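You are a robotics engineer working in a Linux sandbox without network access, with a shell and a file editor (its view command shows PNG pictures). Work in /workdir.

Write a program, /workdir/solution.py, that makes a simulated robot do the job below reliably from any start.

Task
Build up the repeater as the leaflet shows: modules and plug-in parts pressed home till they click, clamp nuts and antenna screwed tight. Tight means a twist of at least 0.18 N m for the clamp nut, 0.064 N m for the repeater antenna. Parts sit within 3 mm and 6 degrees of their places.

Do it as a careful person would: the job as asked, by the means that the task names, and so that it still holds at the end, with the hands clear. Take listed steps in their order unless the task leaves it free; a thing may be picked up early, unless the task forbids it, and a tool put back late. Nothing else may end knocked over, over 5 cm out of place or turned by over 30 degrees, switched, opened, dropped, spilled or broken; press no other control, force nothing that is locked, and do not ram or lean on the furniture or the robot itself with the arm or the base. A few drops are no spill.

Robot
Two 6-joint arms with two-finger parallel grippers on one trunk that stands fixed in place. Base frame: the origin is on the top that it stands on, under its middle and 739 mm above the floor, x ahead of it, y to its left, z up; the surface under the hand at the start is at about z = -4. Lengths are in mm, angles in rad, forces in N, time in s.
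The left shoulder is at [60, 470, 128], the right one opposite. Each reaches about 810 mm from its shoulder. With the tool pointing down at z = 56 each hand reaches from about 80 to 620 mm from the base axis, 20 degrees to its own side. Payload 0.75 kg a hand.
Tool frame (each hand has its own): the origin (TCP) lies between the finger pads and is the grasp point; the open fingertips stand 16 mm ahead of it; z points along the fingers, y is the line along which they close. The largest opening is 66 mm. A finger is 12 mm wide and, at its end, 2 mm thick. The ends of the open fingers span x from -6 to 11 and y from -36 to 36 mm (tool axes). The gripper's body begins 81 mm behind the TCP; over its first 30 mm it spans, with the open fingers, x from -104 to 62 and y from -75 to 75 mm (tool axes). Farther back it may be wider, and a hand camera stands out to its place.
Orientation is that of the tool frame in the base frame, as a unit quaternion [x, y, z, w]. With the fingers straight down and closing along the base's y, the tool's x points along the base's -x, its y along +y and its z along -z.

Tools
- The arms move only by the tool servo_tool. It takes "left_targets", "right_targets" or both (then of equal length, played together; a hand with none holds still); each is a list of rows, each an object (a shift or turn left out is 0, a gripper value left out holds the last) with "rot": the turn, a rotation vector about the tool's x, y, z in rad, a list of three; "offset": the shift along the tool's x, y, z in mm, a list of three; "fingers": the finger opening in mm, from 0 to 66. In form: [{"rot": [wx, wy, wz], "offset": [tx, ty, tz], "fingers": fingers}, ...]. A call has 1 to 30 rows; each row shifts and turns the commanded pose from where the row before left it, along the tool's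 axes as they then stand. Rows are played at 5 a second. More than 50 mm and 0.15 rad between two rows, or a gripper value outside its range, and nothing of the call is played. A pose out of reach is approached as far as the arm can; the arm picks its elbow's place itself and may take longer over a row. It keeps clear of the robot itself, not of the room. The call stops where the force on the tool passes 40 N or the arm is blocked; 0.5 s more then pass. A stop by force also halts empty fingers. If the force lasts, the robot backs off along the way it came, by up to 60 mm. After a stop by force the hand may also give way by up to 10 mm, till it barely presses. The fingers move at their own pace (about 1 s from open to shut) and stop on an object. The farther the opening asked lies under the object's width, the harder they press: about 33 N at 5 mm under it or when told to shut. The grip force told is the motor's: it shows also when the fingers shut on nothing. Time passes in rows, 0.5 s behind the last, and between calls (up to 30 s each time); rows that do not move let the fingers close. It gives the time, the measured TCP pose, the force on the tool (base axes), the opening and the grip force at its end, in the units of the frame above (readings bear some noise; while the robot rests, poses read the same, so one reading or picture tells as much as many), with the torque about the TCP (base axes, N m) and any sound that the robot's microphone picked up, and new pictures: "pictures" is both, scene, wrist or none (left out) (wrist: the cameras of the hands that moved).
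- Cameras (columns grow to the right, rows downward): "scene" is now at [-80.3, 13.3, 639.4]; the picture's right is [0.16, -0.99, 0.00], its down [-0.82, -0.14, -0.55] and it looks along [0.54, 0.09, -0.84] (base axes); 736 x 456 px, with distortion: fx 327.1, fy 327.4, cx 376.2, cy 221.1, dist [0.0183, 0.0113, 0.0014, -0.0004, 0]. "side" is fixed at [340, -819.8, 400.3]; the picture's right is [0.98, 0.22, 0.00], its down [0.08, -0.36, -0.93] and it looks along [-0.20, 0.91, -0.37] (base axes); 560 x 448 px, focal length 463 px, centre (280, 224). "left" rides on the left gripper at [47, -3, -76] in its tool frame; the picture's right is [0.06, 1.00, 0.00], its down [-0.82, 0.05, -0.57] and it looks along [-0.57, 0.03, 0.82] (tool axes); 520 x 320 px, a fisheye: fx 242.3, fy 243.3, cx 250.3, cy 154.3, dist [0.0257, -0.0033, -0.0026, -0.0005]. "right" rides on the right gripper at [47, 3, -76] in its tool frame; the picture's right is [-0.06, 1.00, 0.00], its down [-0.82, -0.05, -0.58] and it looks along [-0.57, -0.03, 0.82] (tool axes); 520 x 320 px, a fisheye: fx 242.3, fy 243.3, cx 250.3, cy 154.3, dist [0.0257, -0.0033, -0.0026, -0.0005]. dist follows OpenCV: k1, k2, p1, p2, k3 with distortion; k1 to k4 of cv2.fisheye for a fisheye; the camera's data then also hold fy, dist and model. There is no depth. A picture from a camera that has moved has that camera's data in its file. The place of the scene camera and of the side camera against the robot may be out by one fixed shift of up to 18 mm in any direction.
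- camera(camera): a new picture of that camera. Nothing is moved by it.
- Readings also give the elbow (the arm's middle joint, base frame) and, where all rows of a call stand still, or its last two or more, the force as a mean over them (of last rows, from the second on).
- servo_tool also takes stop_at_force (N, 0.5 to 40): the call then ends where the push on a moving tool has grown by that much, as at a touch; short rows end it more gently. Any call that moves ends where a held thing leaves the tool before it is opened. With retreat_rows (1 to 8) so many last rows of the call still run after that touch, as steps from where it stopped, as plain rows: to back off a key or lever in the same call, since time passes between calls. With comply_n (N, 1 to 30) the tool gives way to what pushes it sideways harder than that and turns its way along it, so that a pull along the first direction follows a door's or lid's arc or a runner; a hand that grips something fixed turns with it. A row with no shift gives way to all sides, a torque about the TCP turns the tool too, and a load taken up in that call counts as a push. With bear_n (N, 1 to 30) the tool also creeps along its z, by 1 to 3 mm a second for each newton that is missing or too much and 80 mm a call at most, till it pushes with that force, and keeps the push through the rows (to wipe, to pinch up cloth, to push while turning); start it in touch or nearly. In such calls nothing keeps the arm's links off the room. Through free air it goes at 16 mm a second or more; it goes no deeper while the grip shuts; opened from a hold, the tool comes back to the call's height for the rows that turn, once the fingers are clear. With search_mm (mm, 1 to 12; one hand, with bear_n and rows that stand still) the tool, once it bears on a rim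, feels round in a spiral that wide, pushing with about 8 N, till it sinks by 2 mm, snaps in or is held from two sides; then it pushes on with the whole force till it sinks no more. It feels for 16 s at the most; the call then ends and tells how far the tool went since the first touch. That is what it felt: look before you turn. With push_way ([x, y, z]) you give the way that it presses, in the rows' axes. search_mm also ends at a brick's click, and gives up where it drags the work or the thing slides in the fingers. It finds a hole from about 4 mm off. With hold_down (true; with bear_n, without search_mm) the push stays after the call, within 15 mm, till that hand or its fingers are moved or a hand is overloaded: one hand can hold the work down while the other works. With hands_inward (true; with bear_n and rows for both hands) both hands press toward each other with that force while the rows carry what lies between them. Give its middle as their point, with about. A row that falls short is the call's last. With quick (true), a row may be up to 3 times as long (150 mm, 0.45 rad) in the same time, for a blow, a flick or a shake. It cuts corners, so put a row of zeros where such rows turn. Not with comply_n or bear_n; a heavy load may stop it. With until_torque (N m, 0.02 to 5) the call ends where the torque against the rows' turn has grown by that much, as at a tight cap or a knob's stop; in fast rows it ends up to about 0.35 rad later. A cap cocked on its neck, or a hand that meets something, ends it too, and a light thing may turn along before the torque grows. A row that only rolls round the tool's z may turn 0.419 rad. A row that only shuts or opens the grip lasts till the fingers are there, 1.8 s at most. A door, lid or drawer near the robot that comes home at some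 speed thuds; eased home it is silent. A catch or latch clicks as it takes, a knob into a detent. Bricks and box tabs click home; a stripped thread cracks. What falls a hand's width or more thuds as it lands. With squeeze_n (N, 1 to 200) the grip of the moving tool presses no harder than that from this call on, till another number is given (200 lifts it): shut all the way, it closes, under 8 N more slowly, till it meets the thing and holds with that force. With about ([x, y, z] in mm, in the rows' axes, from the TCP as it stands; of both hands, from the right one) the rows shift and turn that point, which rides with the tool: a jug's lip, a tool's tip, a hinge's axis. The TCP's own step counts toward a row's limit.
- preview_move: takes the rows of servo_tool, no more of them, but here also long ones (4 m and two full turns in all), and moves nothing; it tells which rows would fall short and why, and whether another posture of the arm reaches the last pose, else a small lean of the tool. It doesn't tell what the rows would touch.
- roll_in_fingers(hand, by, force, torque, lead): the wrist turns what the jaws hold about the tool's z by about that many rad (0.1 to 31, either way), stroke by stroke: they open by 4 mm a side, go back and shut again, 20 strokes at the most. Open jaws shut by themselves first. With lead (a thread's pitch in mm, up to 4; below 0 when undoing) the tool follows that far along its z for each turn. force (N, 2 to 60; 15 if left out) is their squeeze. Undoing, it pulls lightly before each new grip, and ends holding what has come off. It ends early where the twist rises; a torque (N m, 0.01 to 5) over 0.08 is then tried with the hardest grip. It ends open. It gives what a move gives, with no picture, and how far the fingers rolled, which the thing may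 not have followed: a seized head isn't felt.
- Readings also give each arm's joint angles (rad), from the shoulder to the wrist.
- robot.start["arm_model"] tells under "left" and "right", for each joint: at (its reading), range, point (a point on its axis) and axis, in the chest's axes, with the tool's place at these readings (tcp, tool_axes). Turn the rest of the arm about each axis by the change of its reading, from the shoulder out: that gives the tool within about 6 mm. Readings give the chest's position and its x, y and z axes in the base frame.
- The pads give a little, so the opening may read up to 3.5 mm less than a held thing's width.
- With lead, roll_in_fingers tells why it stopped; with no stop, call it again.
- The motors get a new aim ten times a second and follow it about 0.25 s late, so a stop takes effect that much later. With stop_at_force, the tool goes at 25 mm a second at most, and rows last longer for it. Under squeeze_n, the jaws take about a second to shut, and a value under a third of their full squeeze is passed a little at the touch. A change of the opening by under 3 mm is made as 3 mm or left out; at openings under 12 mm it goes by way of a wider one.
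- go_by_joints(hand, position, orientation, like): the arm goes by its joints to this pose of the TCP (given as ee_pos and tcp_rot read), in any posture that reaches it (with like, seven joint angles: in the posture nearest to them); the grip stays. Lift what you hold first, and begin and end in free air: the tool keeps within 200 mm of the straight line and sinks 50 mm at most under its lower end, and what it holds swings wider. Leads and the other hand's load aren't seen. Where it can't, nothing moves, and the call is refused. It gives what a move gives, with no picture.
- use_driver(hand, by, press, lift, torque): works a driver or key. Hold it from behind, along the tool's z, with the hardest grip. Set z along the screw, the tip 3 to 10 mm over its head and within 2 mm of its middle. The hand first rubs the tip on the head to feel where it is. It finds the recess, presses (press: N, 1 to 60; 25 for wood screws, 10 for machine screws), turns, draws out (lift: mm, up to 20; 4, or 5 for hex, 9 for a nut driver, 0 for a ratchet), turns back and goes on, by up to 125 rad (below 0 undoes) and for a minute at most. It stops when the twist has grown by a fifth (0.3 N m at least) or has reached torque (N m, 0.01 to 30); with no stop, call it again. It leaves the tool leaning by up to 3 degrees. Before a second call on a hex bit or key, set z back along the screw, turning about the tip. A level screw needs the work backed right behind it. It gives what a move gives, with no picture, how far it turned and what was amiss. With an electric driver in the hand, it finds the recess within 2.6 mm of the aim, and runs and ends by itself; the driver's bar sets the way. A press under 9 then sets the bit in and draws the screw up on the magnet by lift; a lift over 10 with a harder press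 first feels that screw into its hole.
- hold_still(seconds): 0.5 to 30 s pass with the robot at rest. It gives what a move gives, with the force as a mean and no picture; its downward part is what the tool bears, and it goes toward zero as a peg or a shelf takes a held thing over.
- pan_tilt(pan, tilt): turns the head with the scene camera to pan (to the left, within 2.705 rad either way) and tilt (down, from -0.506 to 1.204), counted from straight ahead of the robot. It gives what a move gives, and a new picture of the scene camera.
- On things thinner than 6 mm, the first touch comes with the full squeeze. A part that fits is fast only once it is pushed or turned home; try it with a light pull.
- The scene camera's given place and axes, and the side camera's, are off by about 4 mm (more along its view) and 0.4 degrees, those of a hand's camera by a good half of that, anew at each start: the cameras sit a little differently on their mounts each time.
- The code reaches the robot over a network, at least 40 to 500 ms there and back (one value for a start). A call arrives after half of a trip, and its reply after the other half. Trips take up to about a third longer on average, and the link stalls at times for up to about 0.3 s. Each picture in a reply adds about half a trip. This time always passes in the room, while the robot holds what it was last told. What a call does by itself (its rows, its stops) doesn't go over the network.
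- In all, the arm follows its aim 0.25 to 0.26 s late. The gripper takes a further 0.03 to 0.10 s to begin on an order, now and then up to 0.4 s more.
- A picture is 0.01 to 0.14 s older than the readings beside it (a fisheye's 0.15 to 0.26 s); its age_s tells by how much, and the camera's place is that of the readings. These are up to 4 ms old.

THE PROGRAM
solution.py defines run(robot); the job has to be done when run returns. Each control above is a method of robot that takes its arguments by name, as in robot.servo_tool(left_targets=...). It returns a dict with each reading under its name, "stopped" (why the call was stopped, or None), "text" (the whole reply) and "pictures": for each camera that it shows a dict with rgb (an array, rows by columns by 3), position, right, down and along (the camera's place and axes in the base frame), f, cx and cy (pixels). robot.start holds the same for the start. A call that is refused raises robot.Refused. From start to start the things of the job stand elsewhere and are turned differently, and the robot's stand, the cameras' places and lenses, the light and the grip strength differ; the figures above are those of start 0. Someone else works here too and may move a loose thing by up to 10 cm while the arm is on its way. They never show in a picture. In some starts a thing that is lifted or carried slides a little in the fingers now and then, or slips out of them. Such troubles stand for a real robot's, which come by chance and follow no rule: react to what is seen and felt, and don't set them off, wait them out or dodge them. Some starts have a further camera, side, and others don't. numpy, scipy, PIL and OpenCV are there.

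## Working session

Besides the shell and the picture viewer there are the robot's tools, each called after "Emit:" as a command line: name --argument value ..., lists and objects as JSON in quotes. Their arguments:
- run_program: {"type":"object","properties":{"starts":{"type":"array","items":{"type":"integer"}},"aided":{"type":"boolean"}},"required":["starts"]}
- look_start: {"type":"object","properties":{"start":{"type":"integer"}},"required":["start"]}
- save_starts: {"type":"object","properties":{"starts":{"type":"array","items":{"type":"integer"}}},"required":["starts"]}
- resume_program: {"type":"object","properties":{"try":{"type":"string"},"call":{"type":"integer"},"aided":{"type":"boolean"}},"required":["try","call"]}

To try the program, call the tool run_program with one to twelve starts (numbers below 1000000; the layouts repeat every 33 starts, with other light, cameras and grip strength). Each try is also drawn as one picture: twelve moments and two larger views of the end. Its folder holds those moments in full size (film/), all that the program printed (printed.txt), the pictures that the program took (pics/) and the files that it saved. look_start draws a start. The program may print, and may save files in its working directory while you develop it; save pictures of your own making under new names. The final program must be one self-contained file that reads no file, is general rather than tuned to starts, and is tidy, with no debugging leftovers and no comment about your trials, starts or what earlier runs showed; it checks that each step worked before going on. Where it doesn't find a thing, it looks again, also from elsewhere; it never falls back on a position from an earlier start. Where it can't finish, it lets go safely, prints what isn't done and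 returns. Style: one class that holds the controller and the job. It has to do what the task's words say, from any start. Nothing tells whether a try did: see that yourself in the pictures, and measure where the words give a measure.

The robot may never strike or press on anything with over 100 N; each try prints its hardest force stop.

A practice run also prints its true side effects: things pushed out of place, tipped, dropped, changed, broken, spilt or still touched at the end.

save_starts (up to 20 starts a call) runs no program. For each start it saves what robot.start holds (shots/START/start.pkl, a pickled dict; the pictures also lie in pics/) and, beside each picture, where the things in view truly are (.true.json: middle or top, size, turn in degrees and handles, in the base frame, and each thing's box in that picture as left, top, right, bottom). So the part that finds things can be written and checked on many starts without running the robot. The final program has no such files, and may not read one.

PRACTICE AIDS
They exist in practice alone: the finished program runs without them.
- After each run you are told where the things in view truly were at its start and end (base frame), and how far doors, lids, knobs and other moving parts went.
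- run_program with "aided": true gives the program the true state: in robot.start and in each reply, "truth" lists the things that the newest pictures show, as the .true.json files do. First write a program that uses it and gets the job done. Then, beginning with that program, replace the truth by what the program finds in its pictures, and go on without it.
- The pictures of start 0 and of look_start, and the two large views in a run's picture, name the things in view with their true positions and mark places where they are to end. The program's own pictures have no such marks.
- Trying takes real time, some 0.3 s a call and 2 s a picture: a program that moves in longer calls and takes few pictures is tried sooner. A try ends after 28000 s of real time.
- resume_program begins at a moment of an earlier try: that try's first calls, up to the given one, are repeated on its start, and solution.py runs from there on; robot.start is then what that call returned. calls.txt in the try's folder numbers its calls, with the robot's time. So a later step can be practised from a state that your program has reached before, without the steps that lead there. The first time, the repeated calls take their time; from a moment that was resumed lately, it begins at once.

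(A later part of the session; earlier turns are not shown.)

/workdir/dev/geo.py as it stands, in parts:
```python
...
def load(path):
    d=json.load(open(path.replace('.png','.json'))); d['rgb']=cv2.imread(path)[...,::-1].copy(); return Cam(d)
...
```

```bash
cd /workdir/runs/003_start0 && ls . pics film; cut -c1-400 printed.txt | head -130; cat calls.txt | cut -c1-200
```

```text
.:
calls.txt
film
film.png
pics
printed.txt
solution.py

film:
00_0s.png
01_5s.png
02_5s.png
03_11s.png
04_17s.png
05_17s.png
06_22s.png
07_22s.png
08_29s.png
09_34s.png
10_34s.png
11_36s.png

pics:
000_left.json
000_left.png
000_right.json
000_right.png
000_scene.json
000_scene.png
000_side.json
000_side.png
009_left.json
009_left.png
011_left.json
011_left.png
013_left.json
013_left.png
016_left.json
016_left.png
018_left.json
018_left.png
021_left.json
021_left.png
023_left.json
023_left.png
025_left.json
025_left.png
028_left.json
028_left.png
030_left.json
030_left.png
032_left.json
032_left.png
035_left.json
035_left.png
['Refused', 'start']
[{'name': 'clamp bar', 'centre': [161.0, 145.0, 13.0], 'size': [256.0, 16.0, 10.0], 'yaw': -85.0, 'tilt': 0, 'foot_top_z': [8.0, 18.0]}, {'name': 'power module', 'centre': [397.0, 431.0, 12.0], 'size': [32.0, 120.0, 60.0], 'yaw': -105.0, 'tilt': 90, 'foot_top_z': [-4.0, 28.0]}, {'name': 'receiver module', 'centre': [53.0, 224.0, 12.0], 'size': [32.0, 120.0, 60.0], 'yaw': -87.0, 'tilt': 90, 'foot_t
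time_s: 1.1
left_ee_pos: [407.2, 299.4, 219.8]
left_tcp_rot: [0.002, 1.0, 0.003, -0.006]
left_contact_force: [-0.8, 0.3, -1.0]
left_mean force: [-0.82, 0.38, -1.19]
left_wrist_torque: [-0.09, -0.04, 0.02]
left_grip_width: 66.0
left_grasp_force: 0.2
left_joint angles: [0.457, 0.101, 0.0, 1.473, 0.0, 1.583, 0.454]
left_elbow: [140.0, 430.8, 421.1]
right_ee_pos: [349.5, -50.6, 217.4]
right_tcp_rot: [-0.002, 1.0, -0.008, -0.006]
right_contact_force: [1.3, 2.1, 1.8]
right_mean force: [1.17, 1.77, 1.56]
right_wrist_torque: [-0.14, 0.09, 0.0]
right_grip_width: 66.0
right_grasp_force: 0.1
right_joint angles: [0.967, 0.63, 0.0, 0.665, 0.002, 1.866, 0.963]
right_elbow: [187.9, -285.1, 335.9]
left joints allow a turn about the tool's z of: [3.491, -2.618]
chest position: [0.1, -0.1, 128.0]
chest axes: [[1.0, 0.0, 0.0], [0.0, 1.0, 0.0], [0.0, 0.0, 1.0]]
head pan, tilt: [0.166, 0.99] ['stopped', 'text', 'time_s', 'left_ee_pos', 'left_tcp_rot', 'left_contact_force', 'left_mean force', 'left_wrist_torque', 'left_grip_width', 'left_grasp_force', 'left_joint angles', 'left_elbow', 'right_ee_pos', 'right_tcp_rot', 'right_contact_force', 'right_mean force', 'right_wrist_torque', 'right_grip_width', 'right_grasp_force', 'right_joint angles', 'right_elbow
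time_s: 3.6
left_ee_pos: [407.2, 299.4, 219.8]
left_tcp_rot: [0.002, 1.0, 0.003, -0.006]
left_contact_force: [-1.5, 0.8, -0.4]
left_wrist_torque: [-0.1, -0.04, 0.02]
left_grip_width: 66.0
left_grasp_force: 0.1
left_joint angles: [0.457, 0.101, 0.0, 1.473, 0.0, 1.583, 0.454]
left_elbow: [140.0, 430.8, 421.1]
right_ee_pos: [354.4, -369.1, 300.3]
right_tcp_rot: [0.0, 1.0, 0.0, -0.007]
right_contact_force: [7.7, 2.2, 4.8]
right_wrist_torque: [0.12, -0.19, -0.01]
right_grip_width: 66.0
right_grasp_force: 0.1
right_joint angles: [0.328, -0.126, 0.0, 1.471, 0.005, 1.81, 0.328]
right_elbow: [79.9, -463.2, 432.9]
right joints allow a turn about the tool's z of: [2.618, -3.316]
chest position: [0.1, -0.1, 128.0]
chest axes: [[1.0, 0.0, 0.0], [0.0, 1.0, 0.0], [0.0, 0.0, 1.0]]
head pan, tilt: [0.166, 0.99]
time_s: 4.8
left_ee_pos: [407.2, 299.5, 219.8]
left_tcp_rot: [0.002, 1.0, 0.003, -0.006]
left_contact_force: [-1.3, 0.5, -1.1]
left_mean force: [-0.99, 0.64, -1.61]
left_wrist_torque: [-0.09, 0.0, -0.01]
left_grip_width: 66.0
left_grasp_force: 0.2
left_joint angles: [0.457, 0.101, 0.0, 1.473, 0.0, 1.583, 0.454]
left_elbow: [140.0, 430.8, 421.1]
right_ee_pos: [354.0, -369.3, 300.3]
right_tcp_rot: [-0.001, 1.0, 0.0, -0.008]
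right_contact_force: [6.9, 2.7, 4.1]
right_mean force: [7.66, 2.59, 3.65]
right_wrist_torque: [0.05, -0.16, -0.02]
right_grip_width: 66.0
right_grasp_force: 0.0
right_joint angles: [0.326, -0.126, 0.0, 1.471, 0.005, 1.812, 0.326]
right_elbow: [79.9, -463.2, 432.9]
right joints allow a turn about the tool's z of: [2.618, -3.316]
chest position: [0.1, -0.1, 128.0]
chest axes: [[1.0, 0.0, 0.0], [0.0, 1.0, 0.0], [0.0, 0.0, 1.0]]
head pan, tilt: [0.166, 0.99]
every row is in reach ['stopped', 'text', 'every row is in reach', 'truth', 'pictures']
GO left [300, 400, 300] 
 time_s: 6.7
left_ee_pos: [303.9, 398.6, 295.4]
left_tcp_rot: [0.001, 1.0, 0.002, -0.007]
left_contact_force: [6.3, -2.7, 3.2]
left_wrist_torque: [0.01, -0.3, 0.0]
left_grip_width: 66.0
left_grasp_force: 0.0
left_joint angles: [0.284, -0.314, 0.0, 1.672, 0.0, 1.799, 0.283]
left_elbow: [25.1, 480.0, 432.0]
right_ee_pos: [354.0, -369.3, 300.3]
right_tcp_rot: [-0.001, 1.0, 0.0, -0.008]
right_contact_force: [6.7, 2.3, 3.1]
right_wrist_torque: [0.12, -0.16, -0.04]
right_grip_width: 66.0
right_grasp_force: 0.0
right_joint angles: [0.326, -0.126, 0.0, 1.471, 0.005, 1.812, 0.326]
right_elbow: [79.9, -463.2, 432.9]
chest position: [0.1, -0.1, 128.0]
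chest axes: [[1.0, 0.0001, 0.0], [-0.0001, 1.0, 0.0], [0.0, 0.0, 1.0]]
head pan, tilt: [0.166, 0.99] 1.1087970733642578
GO left [537.77999061 305.49900187 220.6       ] 
 time_s: 10.9
left_ee_pos: [538.3, 305.9, 216.8]
left_tcp_rot: [0.712, 0.017, 0.702, -0.02]
left_contact_force: [0.5, 0.7, 4.6]
left_wrist_torque: [-0.03, 0.27, -0.14]
left_grip_width: 66.0
left_grasp_force: 0.0
left_joint angles: [0.559, 0.145, 0.0, 2.142, 0.826, -0.894, 2.548]
left_elbow: [147.1, 416.0, 416.1]
right_ee_pos: [354.0, -369.3, 300.3]
right_tcp_rot: [-0.001, 1.0, 0.0, -0.008]
right_contact_force: [7.7, 2.5, 2.8]
right_wrist_torque: [0.08, -0.18, 0.02]
right_grip_width: 66.0
right_grasp_force: 0.1
right_joint angles: [0.326, -0.126, 0.0, 1.471, 0.005, 1.812, 0.326]
right_elbow: [79.9, -463.2, 432.9]
chest position: [0.1, -0.1, 128.0]
chest axes: [[1.0, 0.0, 0.0], [0.0, 1.0, 0.0], [0.0, 0.0, 1.0]]
head pan, tilt: [0.166, 0.99] 2.2746291160583496
GO left [543.52999061 200.99900187 220.6       ] 
 time_s: 12.8
left_ee_pos: [541.0, 201.1, 211.6]
left_tcp_rot: [0.713, 0.011, 0.701, -0.019]
left_contact_force: [-5.6, 5.9, 1.1]
left_wrist_torque: [0.05, 0.16, -0.25]
left_grip_width: 66.0
left_grasp_force: 0.1
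left_joint angles: [0.778, 0.33, 0.0, 1.876, 1.079, -0.979, 2.342]
left_elbow: [169.1, 362.0, 392.0]
right_ee_pos: [354.0, -369.4, 300.3]
right_tcp_rot: [-0.001, 1.0, 0.0, -0.008]
right_contact_force: [7.6, 3.0, 3.2]
right_wrist_torque: [0.12, -0.16, 0.01]
right_grip_width: 66.0
right_grasp_force: 0.1
right_joint angles: [0.326, -0.126, 0.0, 1.471, 0.005, 1.812, 0.326]
right_elbow: [79.9, -463.2, 432.9]
1 1.1 s servo_tool
2 3.6 s servo_tool
3 4.8 s servo_tool
4 5.2 s preview_move
5 6.7 s go_by_joints
6 10.9 s go_by_joints
7 11.2 s camera
8 12.8 s go_by_joints
9 13.1 s camera
10 14.8 s go_by_joints
11 15.1 s camera
12 17.1 s go_by_joints
13 17.4 s camera
14 20.4 s go_by_joints
15 20.7 s camera
16 22.3 s go_by_joints
17 22.7 s camera
18 24.4 s go_by_joints
19 24.7 s camera
20 26.5 s go_by_joints
21 26.9 s camera
22 28.7 s go_by_joints
23 29.1 s camera
24 31.2 s go_by_joints
25 31.6 s camera
26 33.4 s go_by_joints
27 33.8 s camera
28 35.7 s go_by_joints
29 36.1 s camera
```

View /workdir/runs/003_start0/film.png

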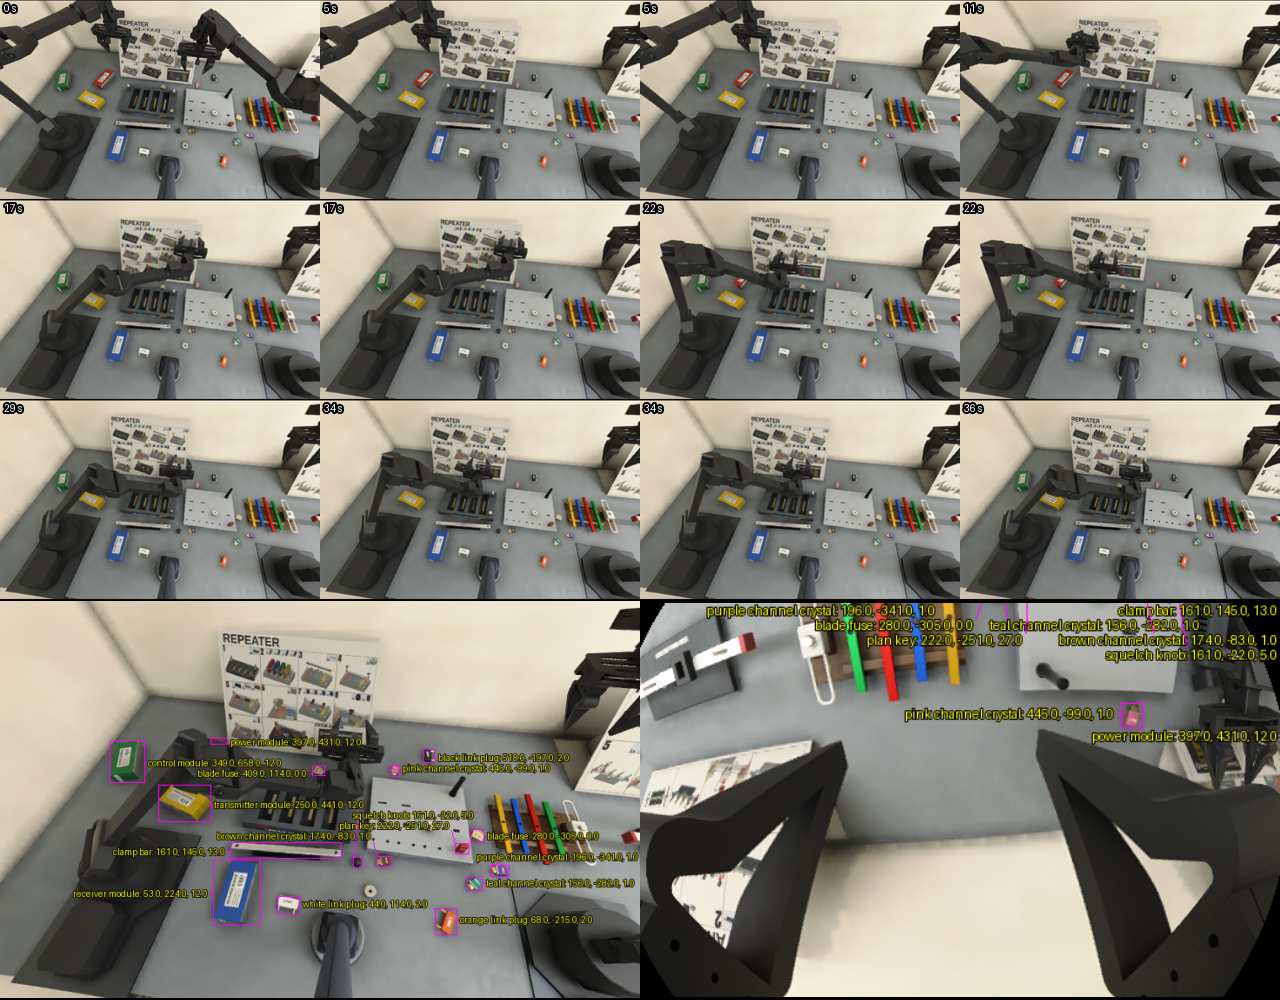

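```bash
cd /workdir && cat > dev/mont.py <<'EOF'
import cv2,numpy as np,sys
def mont(ims,cols,scale=1,out=None,interp=cv2.INTER_CUBIC):
    ims=[cv2.imread(i) if isinstance(i,str) else i for i in ims]
    ims=[cv2.resize(i,None,fx=scale,fy=scale,interpolation=interp) if scale!=1 else i for i in ims]
    h=max(i.shape[0] for i in ims);w=max(i.shape[1] for i in ims)
    rows=(len(ims)+cols-1)//cols
    M=np.zeros((rows*h,cols*w,3),np.uint8)
    for k,i in enumerate(ims): M[k//cols*h:k//cols*h+i.shape[0],k%cols*w:k%cols*w+i.shape[1]]=i if i.ndim==3 else i[...,None]
    if out: cv2.imwrite(out,M)
    return M
if __name__=='__main__':
    mont(sys.argv[4:],int(sys.argv[2]),float(sys.argv[3]),sys.argv[1])
EOF
cd runs/003_start0/pics; python3 ../../../dev/mont.py /workdir/v/a.png 2 1.8 009_left.png 011_left.png 013_left.png 016_left.png; python3 ../../../dev/mont.py /workdir/v/b.png 2 1.8 018_left.png 021_left.png 023_left.png 025_left.png; python3 ../../../dev/mont.py /workdir/v/c.png 2 1.8 028_left.png 030_left.png 032_left.png 035_left.png
```

```text
(no output)
```

View /workdir/v/a.png

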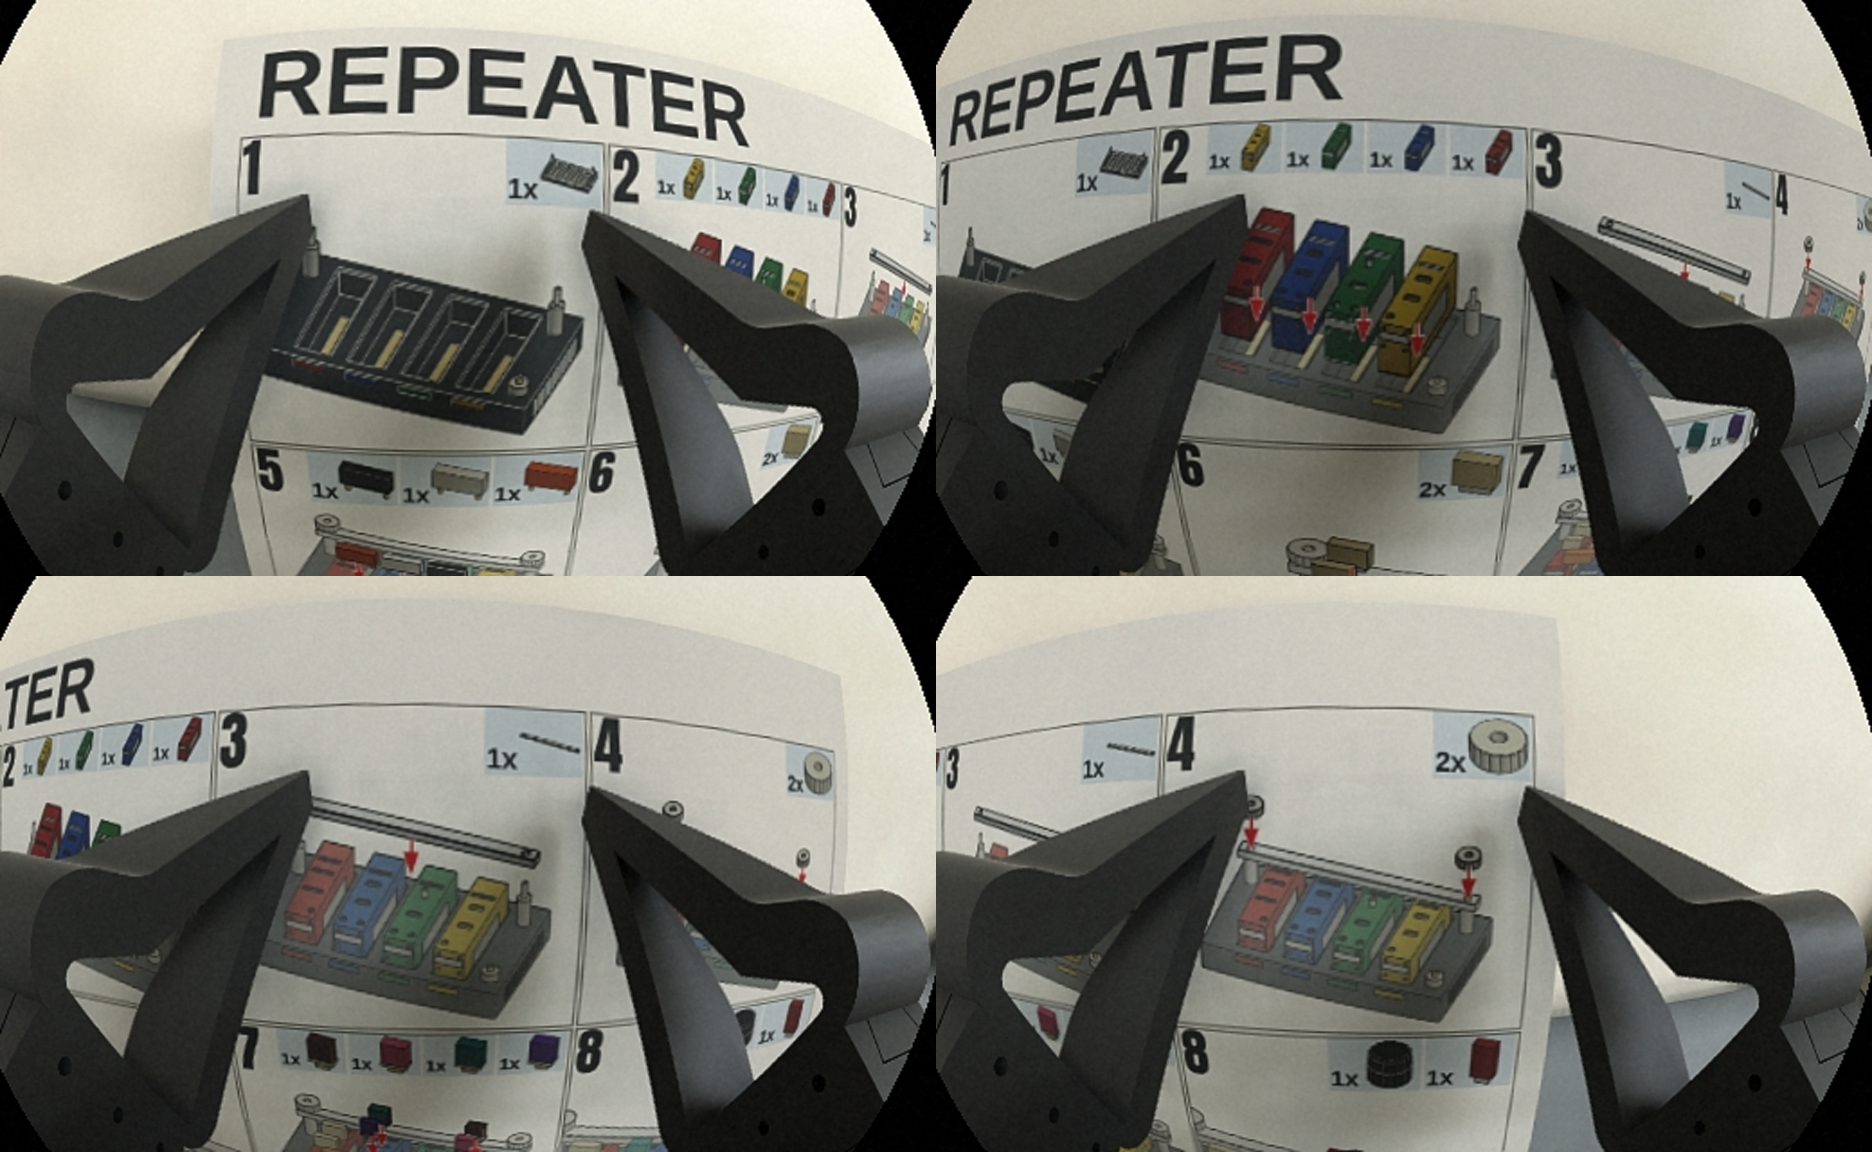

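View /workdir/v/b.png

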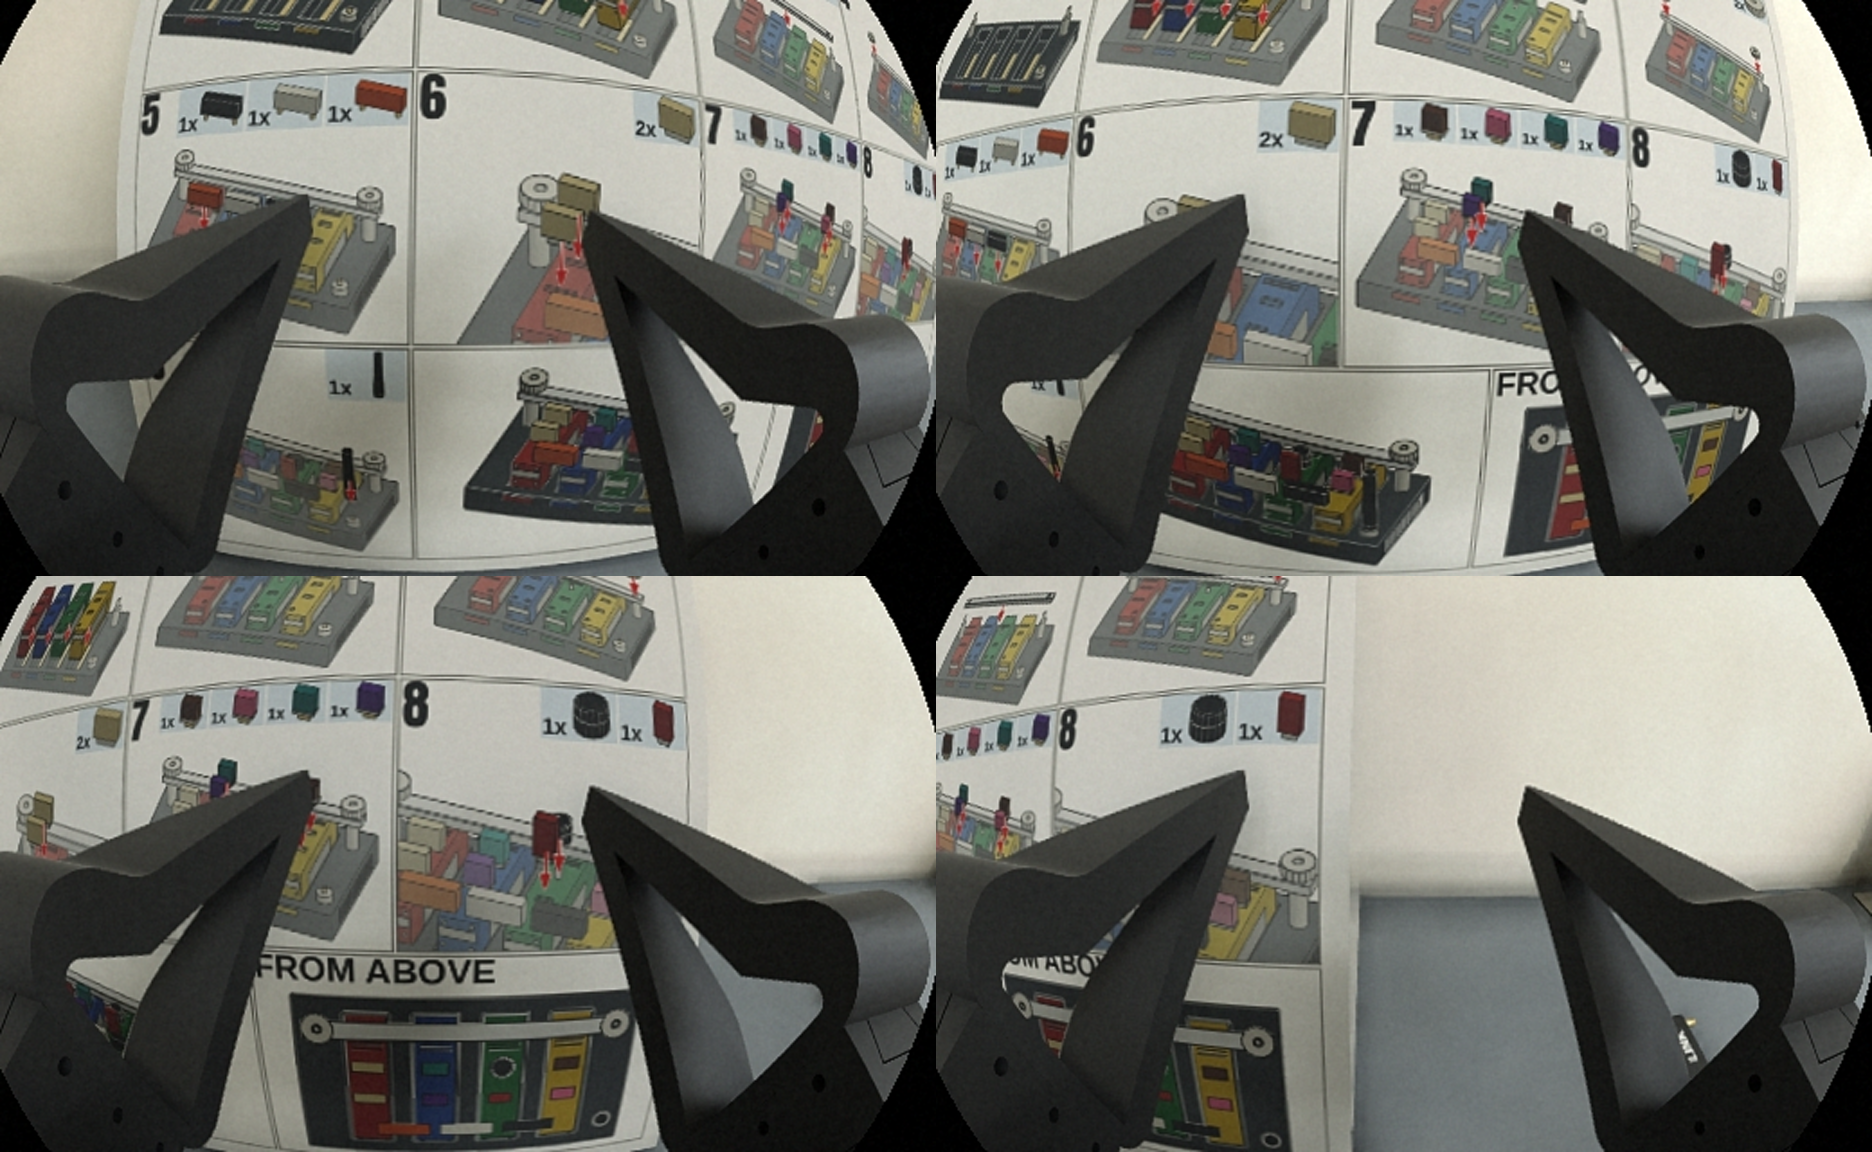

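View /workdir/v/c.png

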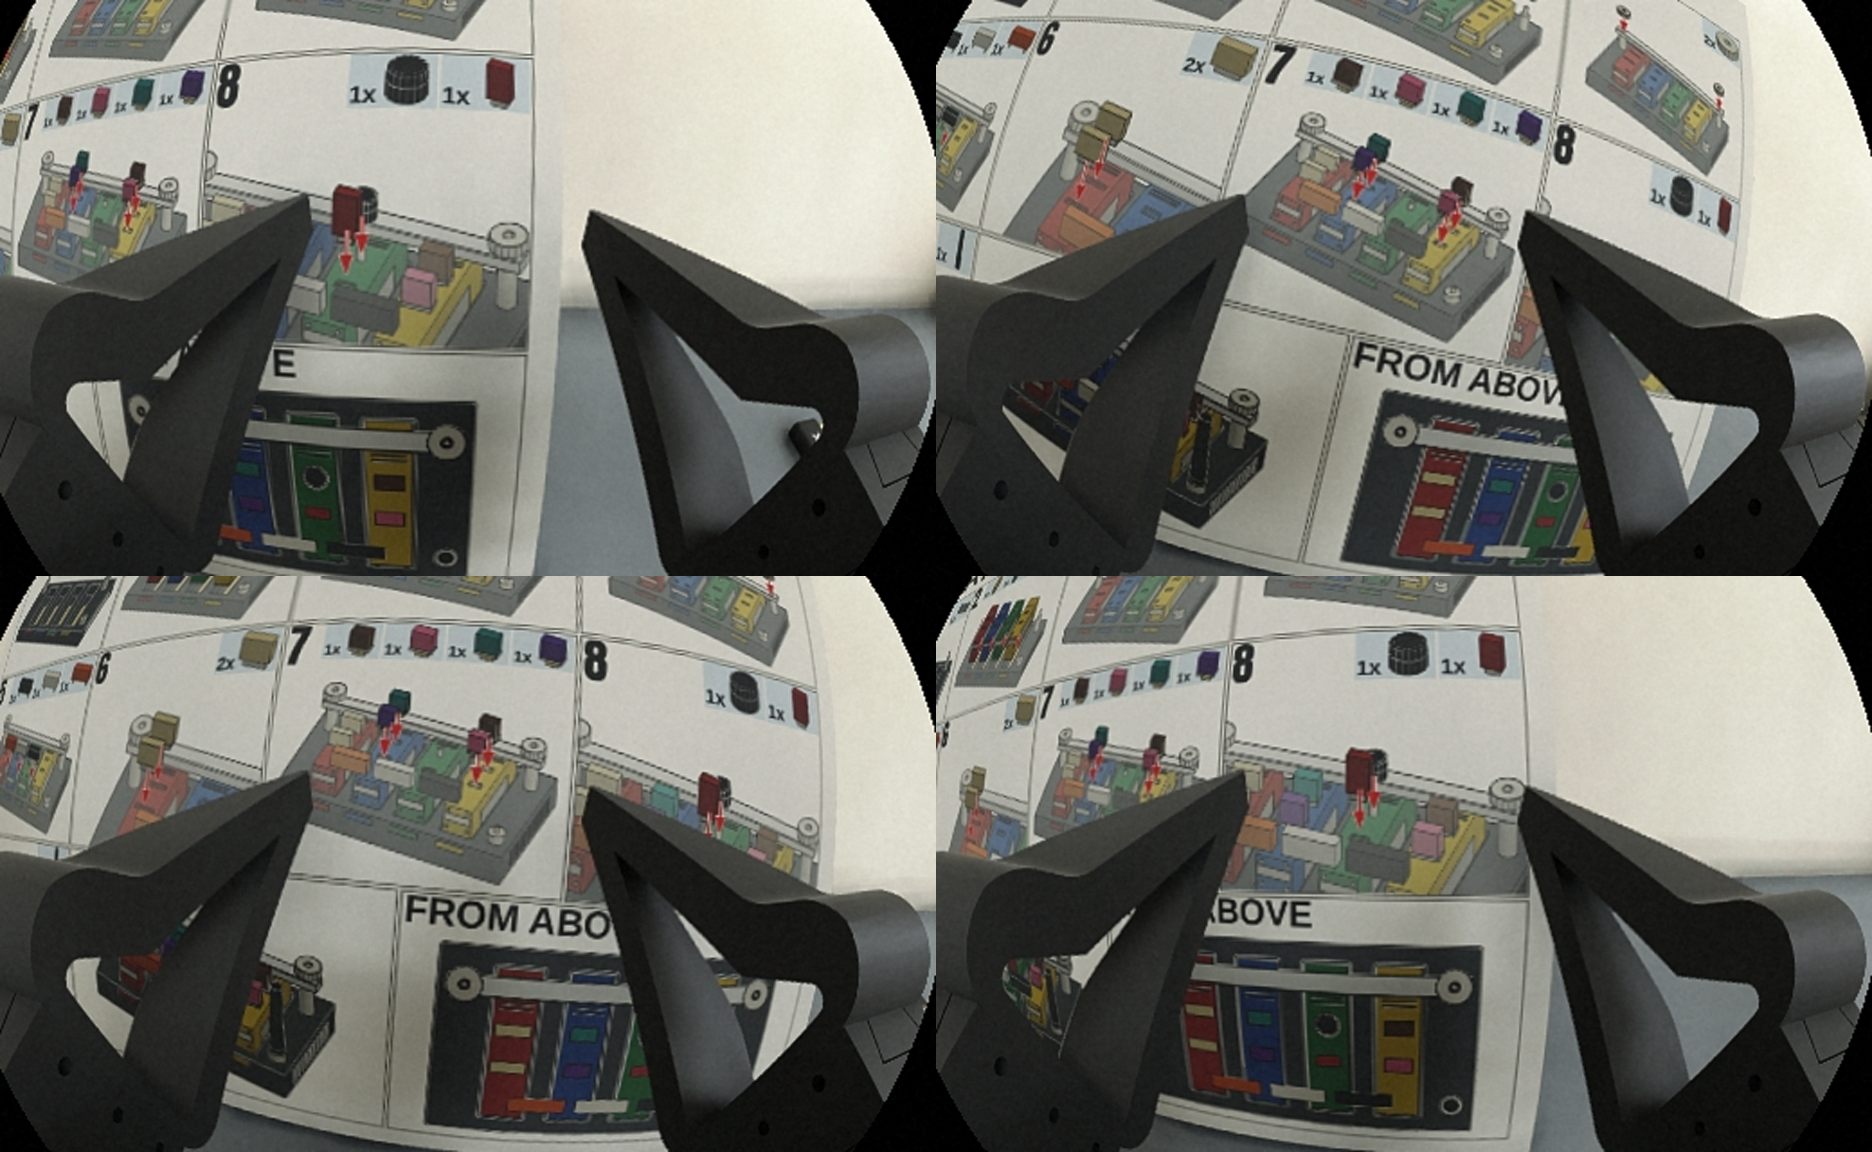

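```bash
cd /workdir && cat > dev/kin.py <<'EOF'
import numpy as np, time, pickle
from scipy.spatial.transform import Rotation as Rot
def frame(z,x):
    z=np.array(z,float);z/=np.linalg.norm(z);x=np.array(x,float);x=x-z*(x@z);x/=np.linalg.norm(x)
    return np.stack([x,np.cross(z,x),z],1)
def pose(p=(0,0,0),R=None):
    T=np.eye(4);T[:3,3]=p
    if R is not None:T[:3,:3]=R
    return T
def rx(a): c,s=np.cos(a),np.sin(a);return np.array([[1,0,0],[0,c,-s],[0,s,c]])
def ry(a): c,s=np.cos(a),np.sin(a);return np.array([[c,0,s],[0,1,0],[-s,0,c]])
def rz(a): c,s=np.cos(a),np.sin(a);return np.array([[c,-s,0],[s,c,0],[0,0,1]])
def inv(T):
    return pose(-T[:3,:3].T@T[:3,3],T[:3,:3].T)
def rv(R): return Rot.from_matrix(R[:3,:3]).as_rotvec()
def rot(v): return Rot.from_rotvec(v).as_matrix()
SH={'left':np.array([60,470,128.]),'right':np.array([60,-470,128.])}
SG={'left':np.array([-1,1,1,-1,1,-1.]),'right':np.ones(6)}
OFF,UP,FORE,HAND=59.55,300.,300.,199.75
TOOL=np.array([[0,0,1.],[0,1,0],[-1,0,0]])
LO=np.array([-3.054,-1.815,.035,-3.054,-1.8326,-3.054]);HI=np.array([3.054,1.2217,3.1066,3.054,2.199,3.054])
def fk(h,q,full=False):
    R1=rz(q[0]);R2=R1@ry(q[1]);e=SH[h]+R2@[OFF,0,UP];R3=R2@ry(q[2]-np.pi/2);w=e+R3@[FORE,0,0]
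    R4=R3@rx(q[3]);R5=R4@ry(q[4]);R6=R5@rx(q[5])
    T=pose(w+R6@[HAND,0,0],R6@TOOL)
    if full: return T,np.array([SH[h],SH[h],e,w,w,w]),np.array([R1[:,2],R2[:,1],R3[:,1],R4[:,0],R5[:,1],R6[:,0]])
    return T
def jac(h,q):
    T,P,A=fk(h,q,True)
    return np.vstack([np.cross(A,T[:3,3]-P).T,A.T])
def ik(h,T,flip=False):
    R6=T[:3,:3]@TOOL.T;w=T[:3,3]-R6[:,0]*HAND-SH[h]
    q1=np.arctan2(w[1],w[0]);r=np.hypot(w[0],w[1]);d=np.hypot(r,w[2]);L=np.hypot(OFF,UP)
    c=(L*L+d*d-FORE**2)/(2*L*d)
    if abs(c)>1:return None
    a=np.arctan2(r,w[2])-np.arccos(c);q2=a-np.arctan2(OFF,UP)
    q3=np.arctan2(r-L*np.sin(a),w[2]-L*np.cos(a))-q2
    M=(rz(q1)@ry(q2+q3-np.pi/2)).T@R6
    s=-1 if flip else 1
    q5=s*np.arccos(np.clip(M[0,0],-1,1));q4=np.arctan2(s*M[1,0],-s*M[2,0]);q6=np.arctan2(s*M[0,1],s*M[0,2])
    return np.array([q1,q2,q3,q4,q5,q6])
def rq(r,h): return np.array(r[h+'_joint angles'])[[0,1,3,4,5,6]]*SG[h]
def rT(r,h): return pose(r[h+'_ee_pos'],Rot.from_quat(r[h+'_tcp_rot']).as_matrix())
DOWN=frame([0,0,-1],[-1,0,0])
class Bot:
    def __init__(s,robot):
        s.robot=robot;s.r=robot.start;s.cmd={h:rT(s.r,h) for h in SH};s.log=[]
    def rec(s,r,tag):
        s.r=r
        s.log.append(dict({k:v for k,v in r.items() if k!='pictures'},tag=tag,cmd={h:T.copy() for h,T in s.cmd.items()},pictures=r.get('pictures')))
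        if r['stopped']: print('STOP',tag,r['stopped'])
        return r
    def go(s,h,T,flip=False,tag='go'):
        q=ik(h,T,flip)*SG[h]
        r=s.robot.go_by_joints(hand=h,position=T[:3,3].tolist(),orientation=Rot.from_matrix(T[:3,:3]).as_quat().tolist(),like=np.insert(q,2,0).tolist())
        s.cmd[h]=rT(r,h) if r['stopped'] else T.copy()
        return s.rec(r,tag)
    def play(s,h,Ts,fingers=None,tag='',**kw):
        rows=[];C=s.cmd[h]
        for T in Ts:
            D=inv(C)@T;C=T;rows.append({'offset':D[:3,3].tolist(),'rot':rv(D).tolist()})
        if fingers is not None:rows[0]['fingers']=fingers
        r=s.robot.servo_tool(**{h+'_targets':rows},**kw)
        s.cmd[h]=rT(r,h) if r['stopped'] else C.copy()
        return s.rec(r,tag)
    def line(s,h,T,step=40,hold=0,**kw):
        C=s.cmd[h];w=rv(inv(C)@T);d=T[:3,3]-C[:3,3]
        n=max(1,int(np.ceil(max(np.linalg.norm(d)/step,np.linalg.norm(w)/.14))))
        return s.play(h,[pose(C[:3,3]+d*k/n,C[:3,:3]@rot(w*k/n)) for k in range(1,n+1)]+[T]*hold,**kw)
    def save(s): pickle.dump(s.log,open('log.pkl','wb'))
EOF
python3 -c "
import sys;sys.path.insert(0,'dev')
from kin import *
np.set_printoptions(precision=4,suppress=True)
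for s in range(6):
  d=pickle.load(open(f'shots/{s}/start.pkl','rb'))
  for h in SH:
    m=d['arm_model'][h];q=np.array(m['at'])[[0,1,3,4,5,6]]*SG[h]
    T=fk(h,q);print(d['chest position'],m['point'][1],T[:3,3]-m['tcp'],rv(T[:3,:3].T@np.array(m['tool_axes']).T),np.abs(ik(h,T)-q).max(), rT(d,h)[:3,3]-T[:3,3], rq(d,h)-q)
"
cat dev/kin.py > solution.py; cat >> solution.py <<'EOF'
import os
def run(robot):
    t0=time.time();print(os.getcwd(),t0,os.cpu_count(),os.path.exists('/workdir/dev/kin.py'))
    b=Bot(robot)
    b.go('right',pose([350,-370,300],DOWN))
    h='left'
    T=pose([280,150,200],ry(-0.6)@DOWN)
    b.go(h,T)
    q0=ik(h,T)
    for j in range(6):
        for d in [1,2,3,4,5,6,6,5,4,3,2,1,0,-1,-2,-3,-4,-5,-6,-6,0]:
            q=q0.copy();q[j]+=d*0.004*(1 if j<3 else 2)
            b.play(h,[fk(h,q)],tag=f'j{j}')
    b.save();print(time.time()-t0,time.time())
EOF
```

```text
[0.1, -0.1, 128.0] [60.0, 470.0, 0.0] [ -0.0709  -0.0741 127.956 ] [ 0.     -0.0009 -0.0008] 6.661338147750939e-16 [ 0.2709 -0.1259  0.044 ] [-0.0001  0.0001 -0.0002 -0.0002  0.0005 -0.0007]
[0.1, -0.1, 128.0] [60.0, -470.0, 0.0] [ -0.022    0.0183 127.989 ] [-0.0001 -0.0008  0.0007] 1.1102230246251565e-16 [ 0.122   0.0817 -0.089 ] [ 0.0008  0.0006 -0.0005  0.0006 -0.0003  0.0001]
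[0.2, -0.1, 128.0] [60.0, 470.0, 0.0] [ -0.0717   0.0678 127.9705] [ 0.     -0.0008 -0.0007] 2.220446049250313e-16 [-0.1283  0.3322 -0.0705] [-0.0012  0.0013 -0.0003  0.0006  0.0004 -0.0008]
[0.2, -0.1, 128.0] [60.0, -470.0, 0.0] [ -0.0605   0.0139 127.9158] [ 0.0001 -0.0009  0.0007] 2.42861286636753e-16 [0.3605 0.1861 0.1842] [ 0.0008  0.0006  0.0002 -0.001   0.0008  0.0002]
[-0.1, -0.1, 128.0] [60.0, 470.0, 0.0] [ -0.1017  -0.0304 127.9888] [ 0.     -0.0007 -0.0007] 2.220446049250313e-16 [0.2017 0.1304 0.2112] [-0.0009 -0.0002  0.0008  0.0003 -0.0006 -0.0004]
[-0.1, -0.1, 128.0] [60.0, -470.0, 0.0] [ -0.0547  -0.0126 127.9443] [-0.0001 -0.0008  0.0007] 6.661338147750939e-16 [ 0.0547  0.0126 -0.0443] [-0.0009  0.0004 -0.0001 -0.0008 -0.0006  0.0006]
[-0.2, 0.0, 128.0] [60.0, 470.0, 0.0] [ -0.0971   0.057  128.0395] [-0.0001 -0.0007 -0.0007] 2.220446049250313e-16 [ 0.0971 -0.257  -0.0395] [-0.001  -0.0001 -0.0001  0.0007  0.001   0.    ]
[-0.2, 0.0, 128.0] [60.0, -470.0, 0.0] [ -0.1299   0.0407 127.9068] [ 0.0001 -0.0009  0.0009] 4.440892098500626e-16 [ 0.0299 -0.1407 -0.0068] [ 0.0006  0.0001 -0.0001  0.001  -0.0006 -0.0001]
[0.1, 0.0, 128.0] [60.0, 470.0, 0.0] [ -0.0189  -0.0069 128.0028] [ 0.     -0.0007 -0.0008] 1.1102230246251565e-16 [-0.0811  0.1069 -0.1028] [-0.0002 -0.     -0.0009 -0.0007 -0.0005 -0.0003]
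[0.1, 0.0, 128.0] [60.0, -470.0, 0.0] [ -0.0237   0.0548 128.0222] [ 0.0001 -0.0007  0.0007] 2.220446049250313e-15 [ 0.0237  0.0452 -0.2222] [-0.0001  0.0003  0.0009 -0.0007  0.0002  0.0001]
[0.1, 0.1, 128.0] [60.0, 470.0, 0.0] [ -0.1293   0.0759 127.9486] [ 0.     -0.0009 -0.0008] 1.5543122344752192e-15 [0.0293 0.0241 0.0514] [-0.0011 -0.     -0.0002 -0.0005 -0.0002 -0.    ]
[0.1, 0.1, 128.0] [60.0, -470.0, 0.0] [ -0.1228   0.0738 127.966 ] [ 0.0001 -0.0008  0.0009] 4.440892098500626e-16 [0.1228 0.0262 0.034 ] [-0.0004 -0.0009 -0.      0.0002  0.0005 -0.0006]
```

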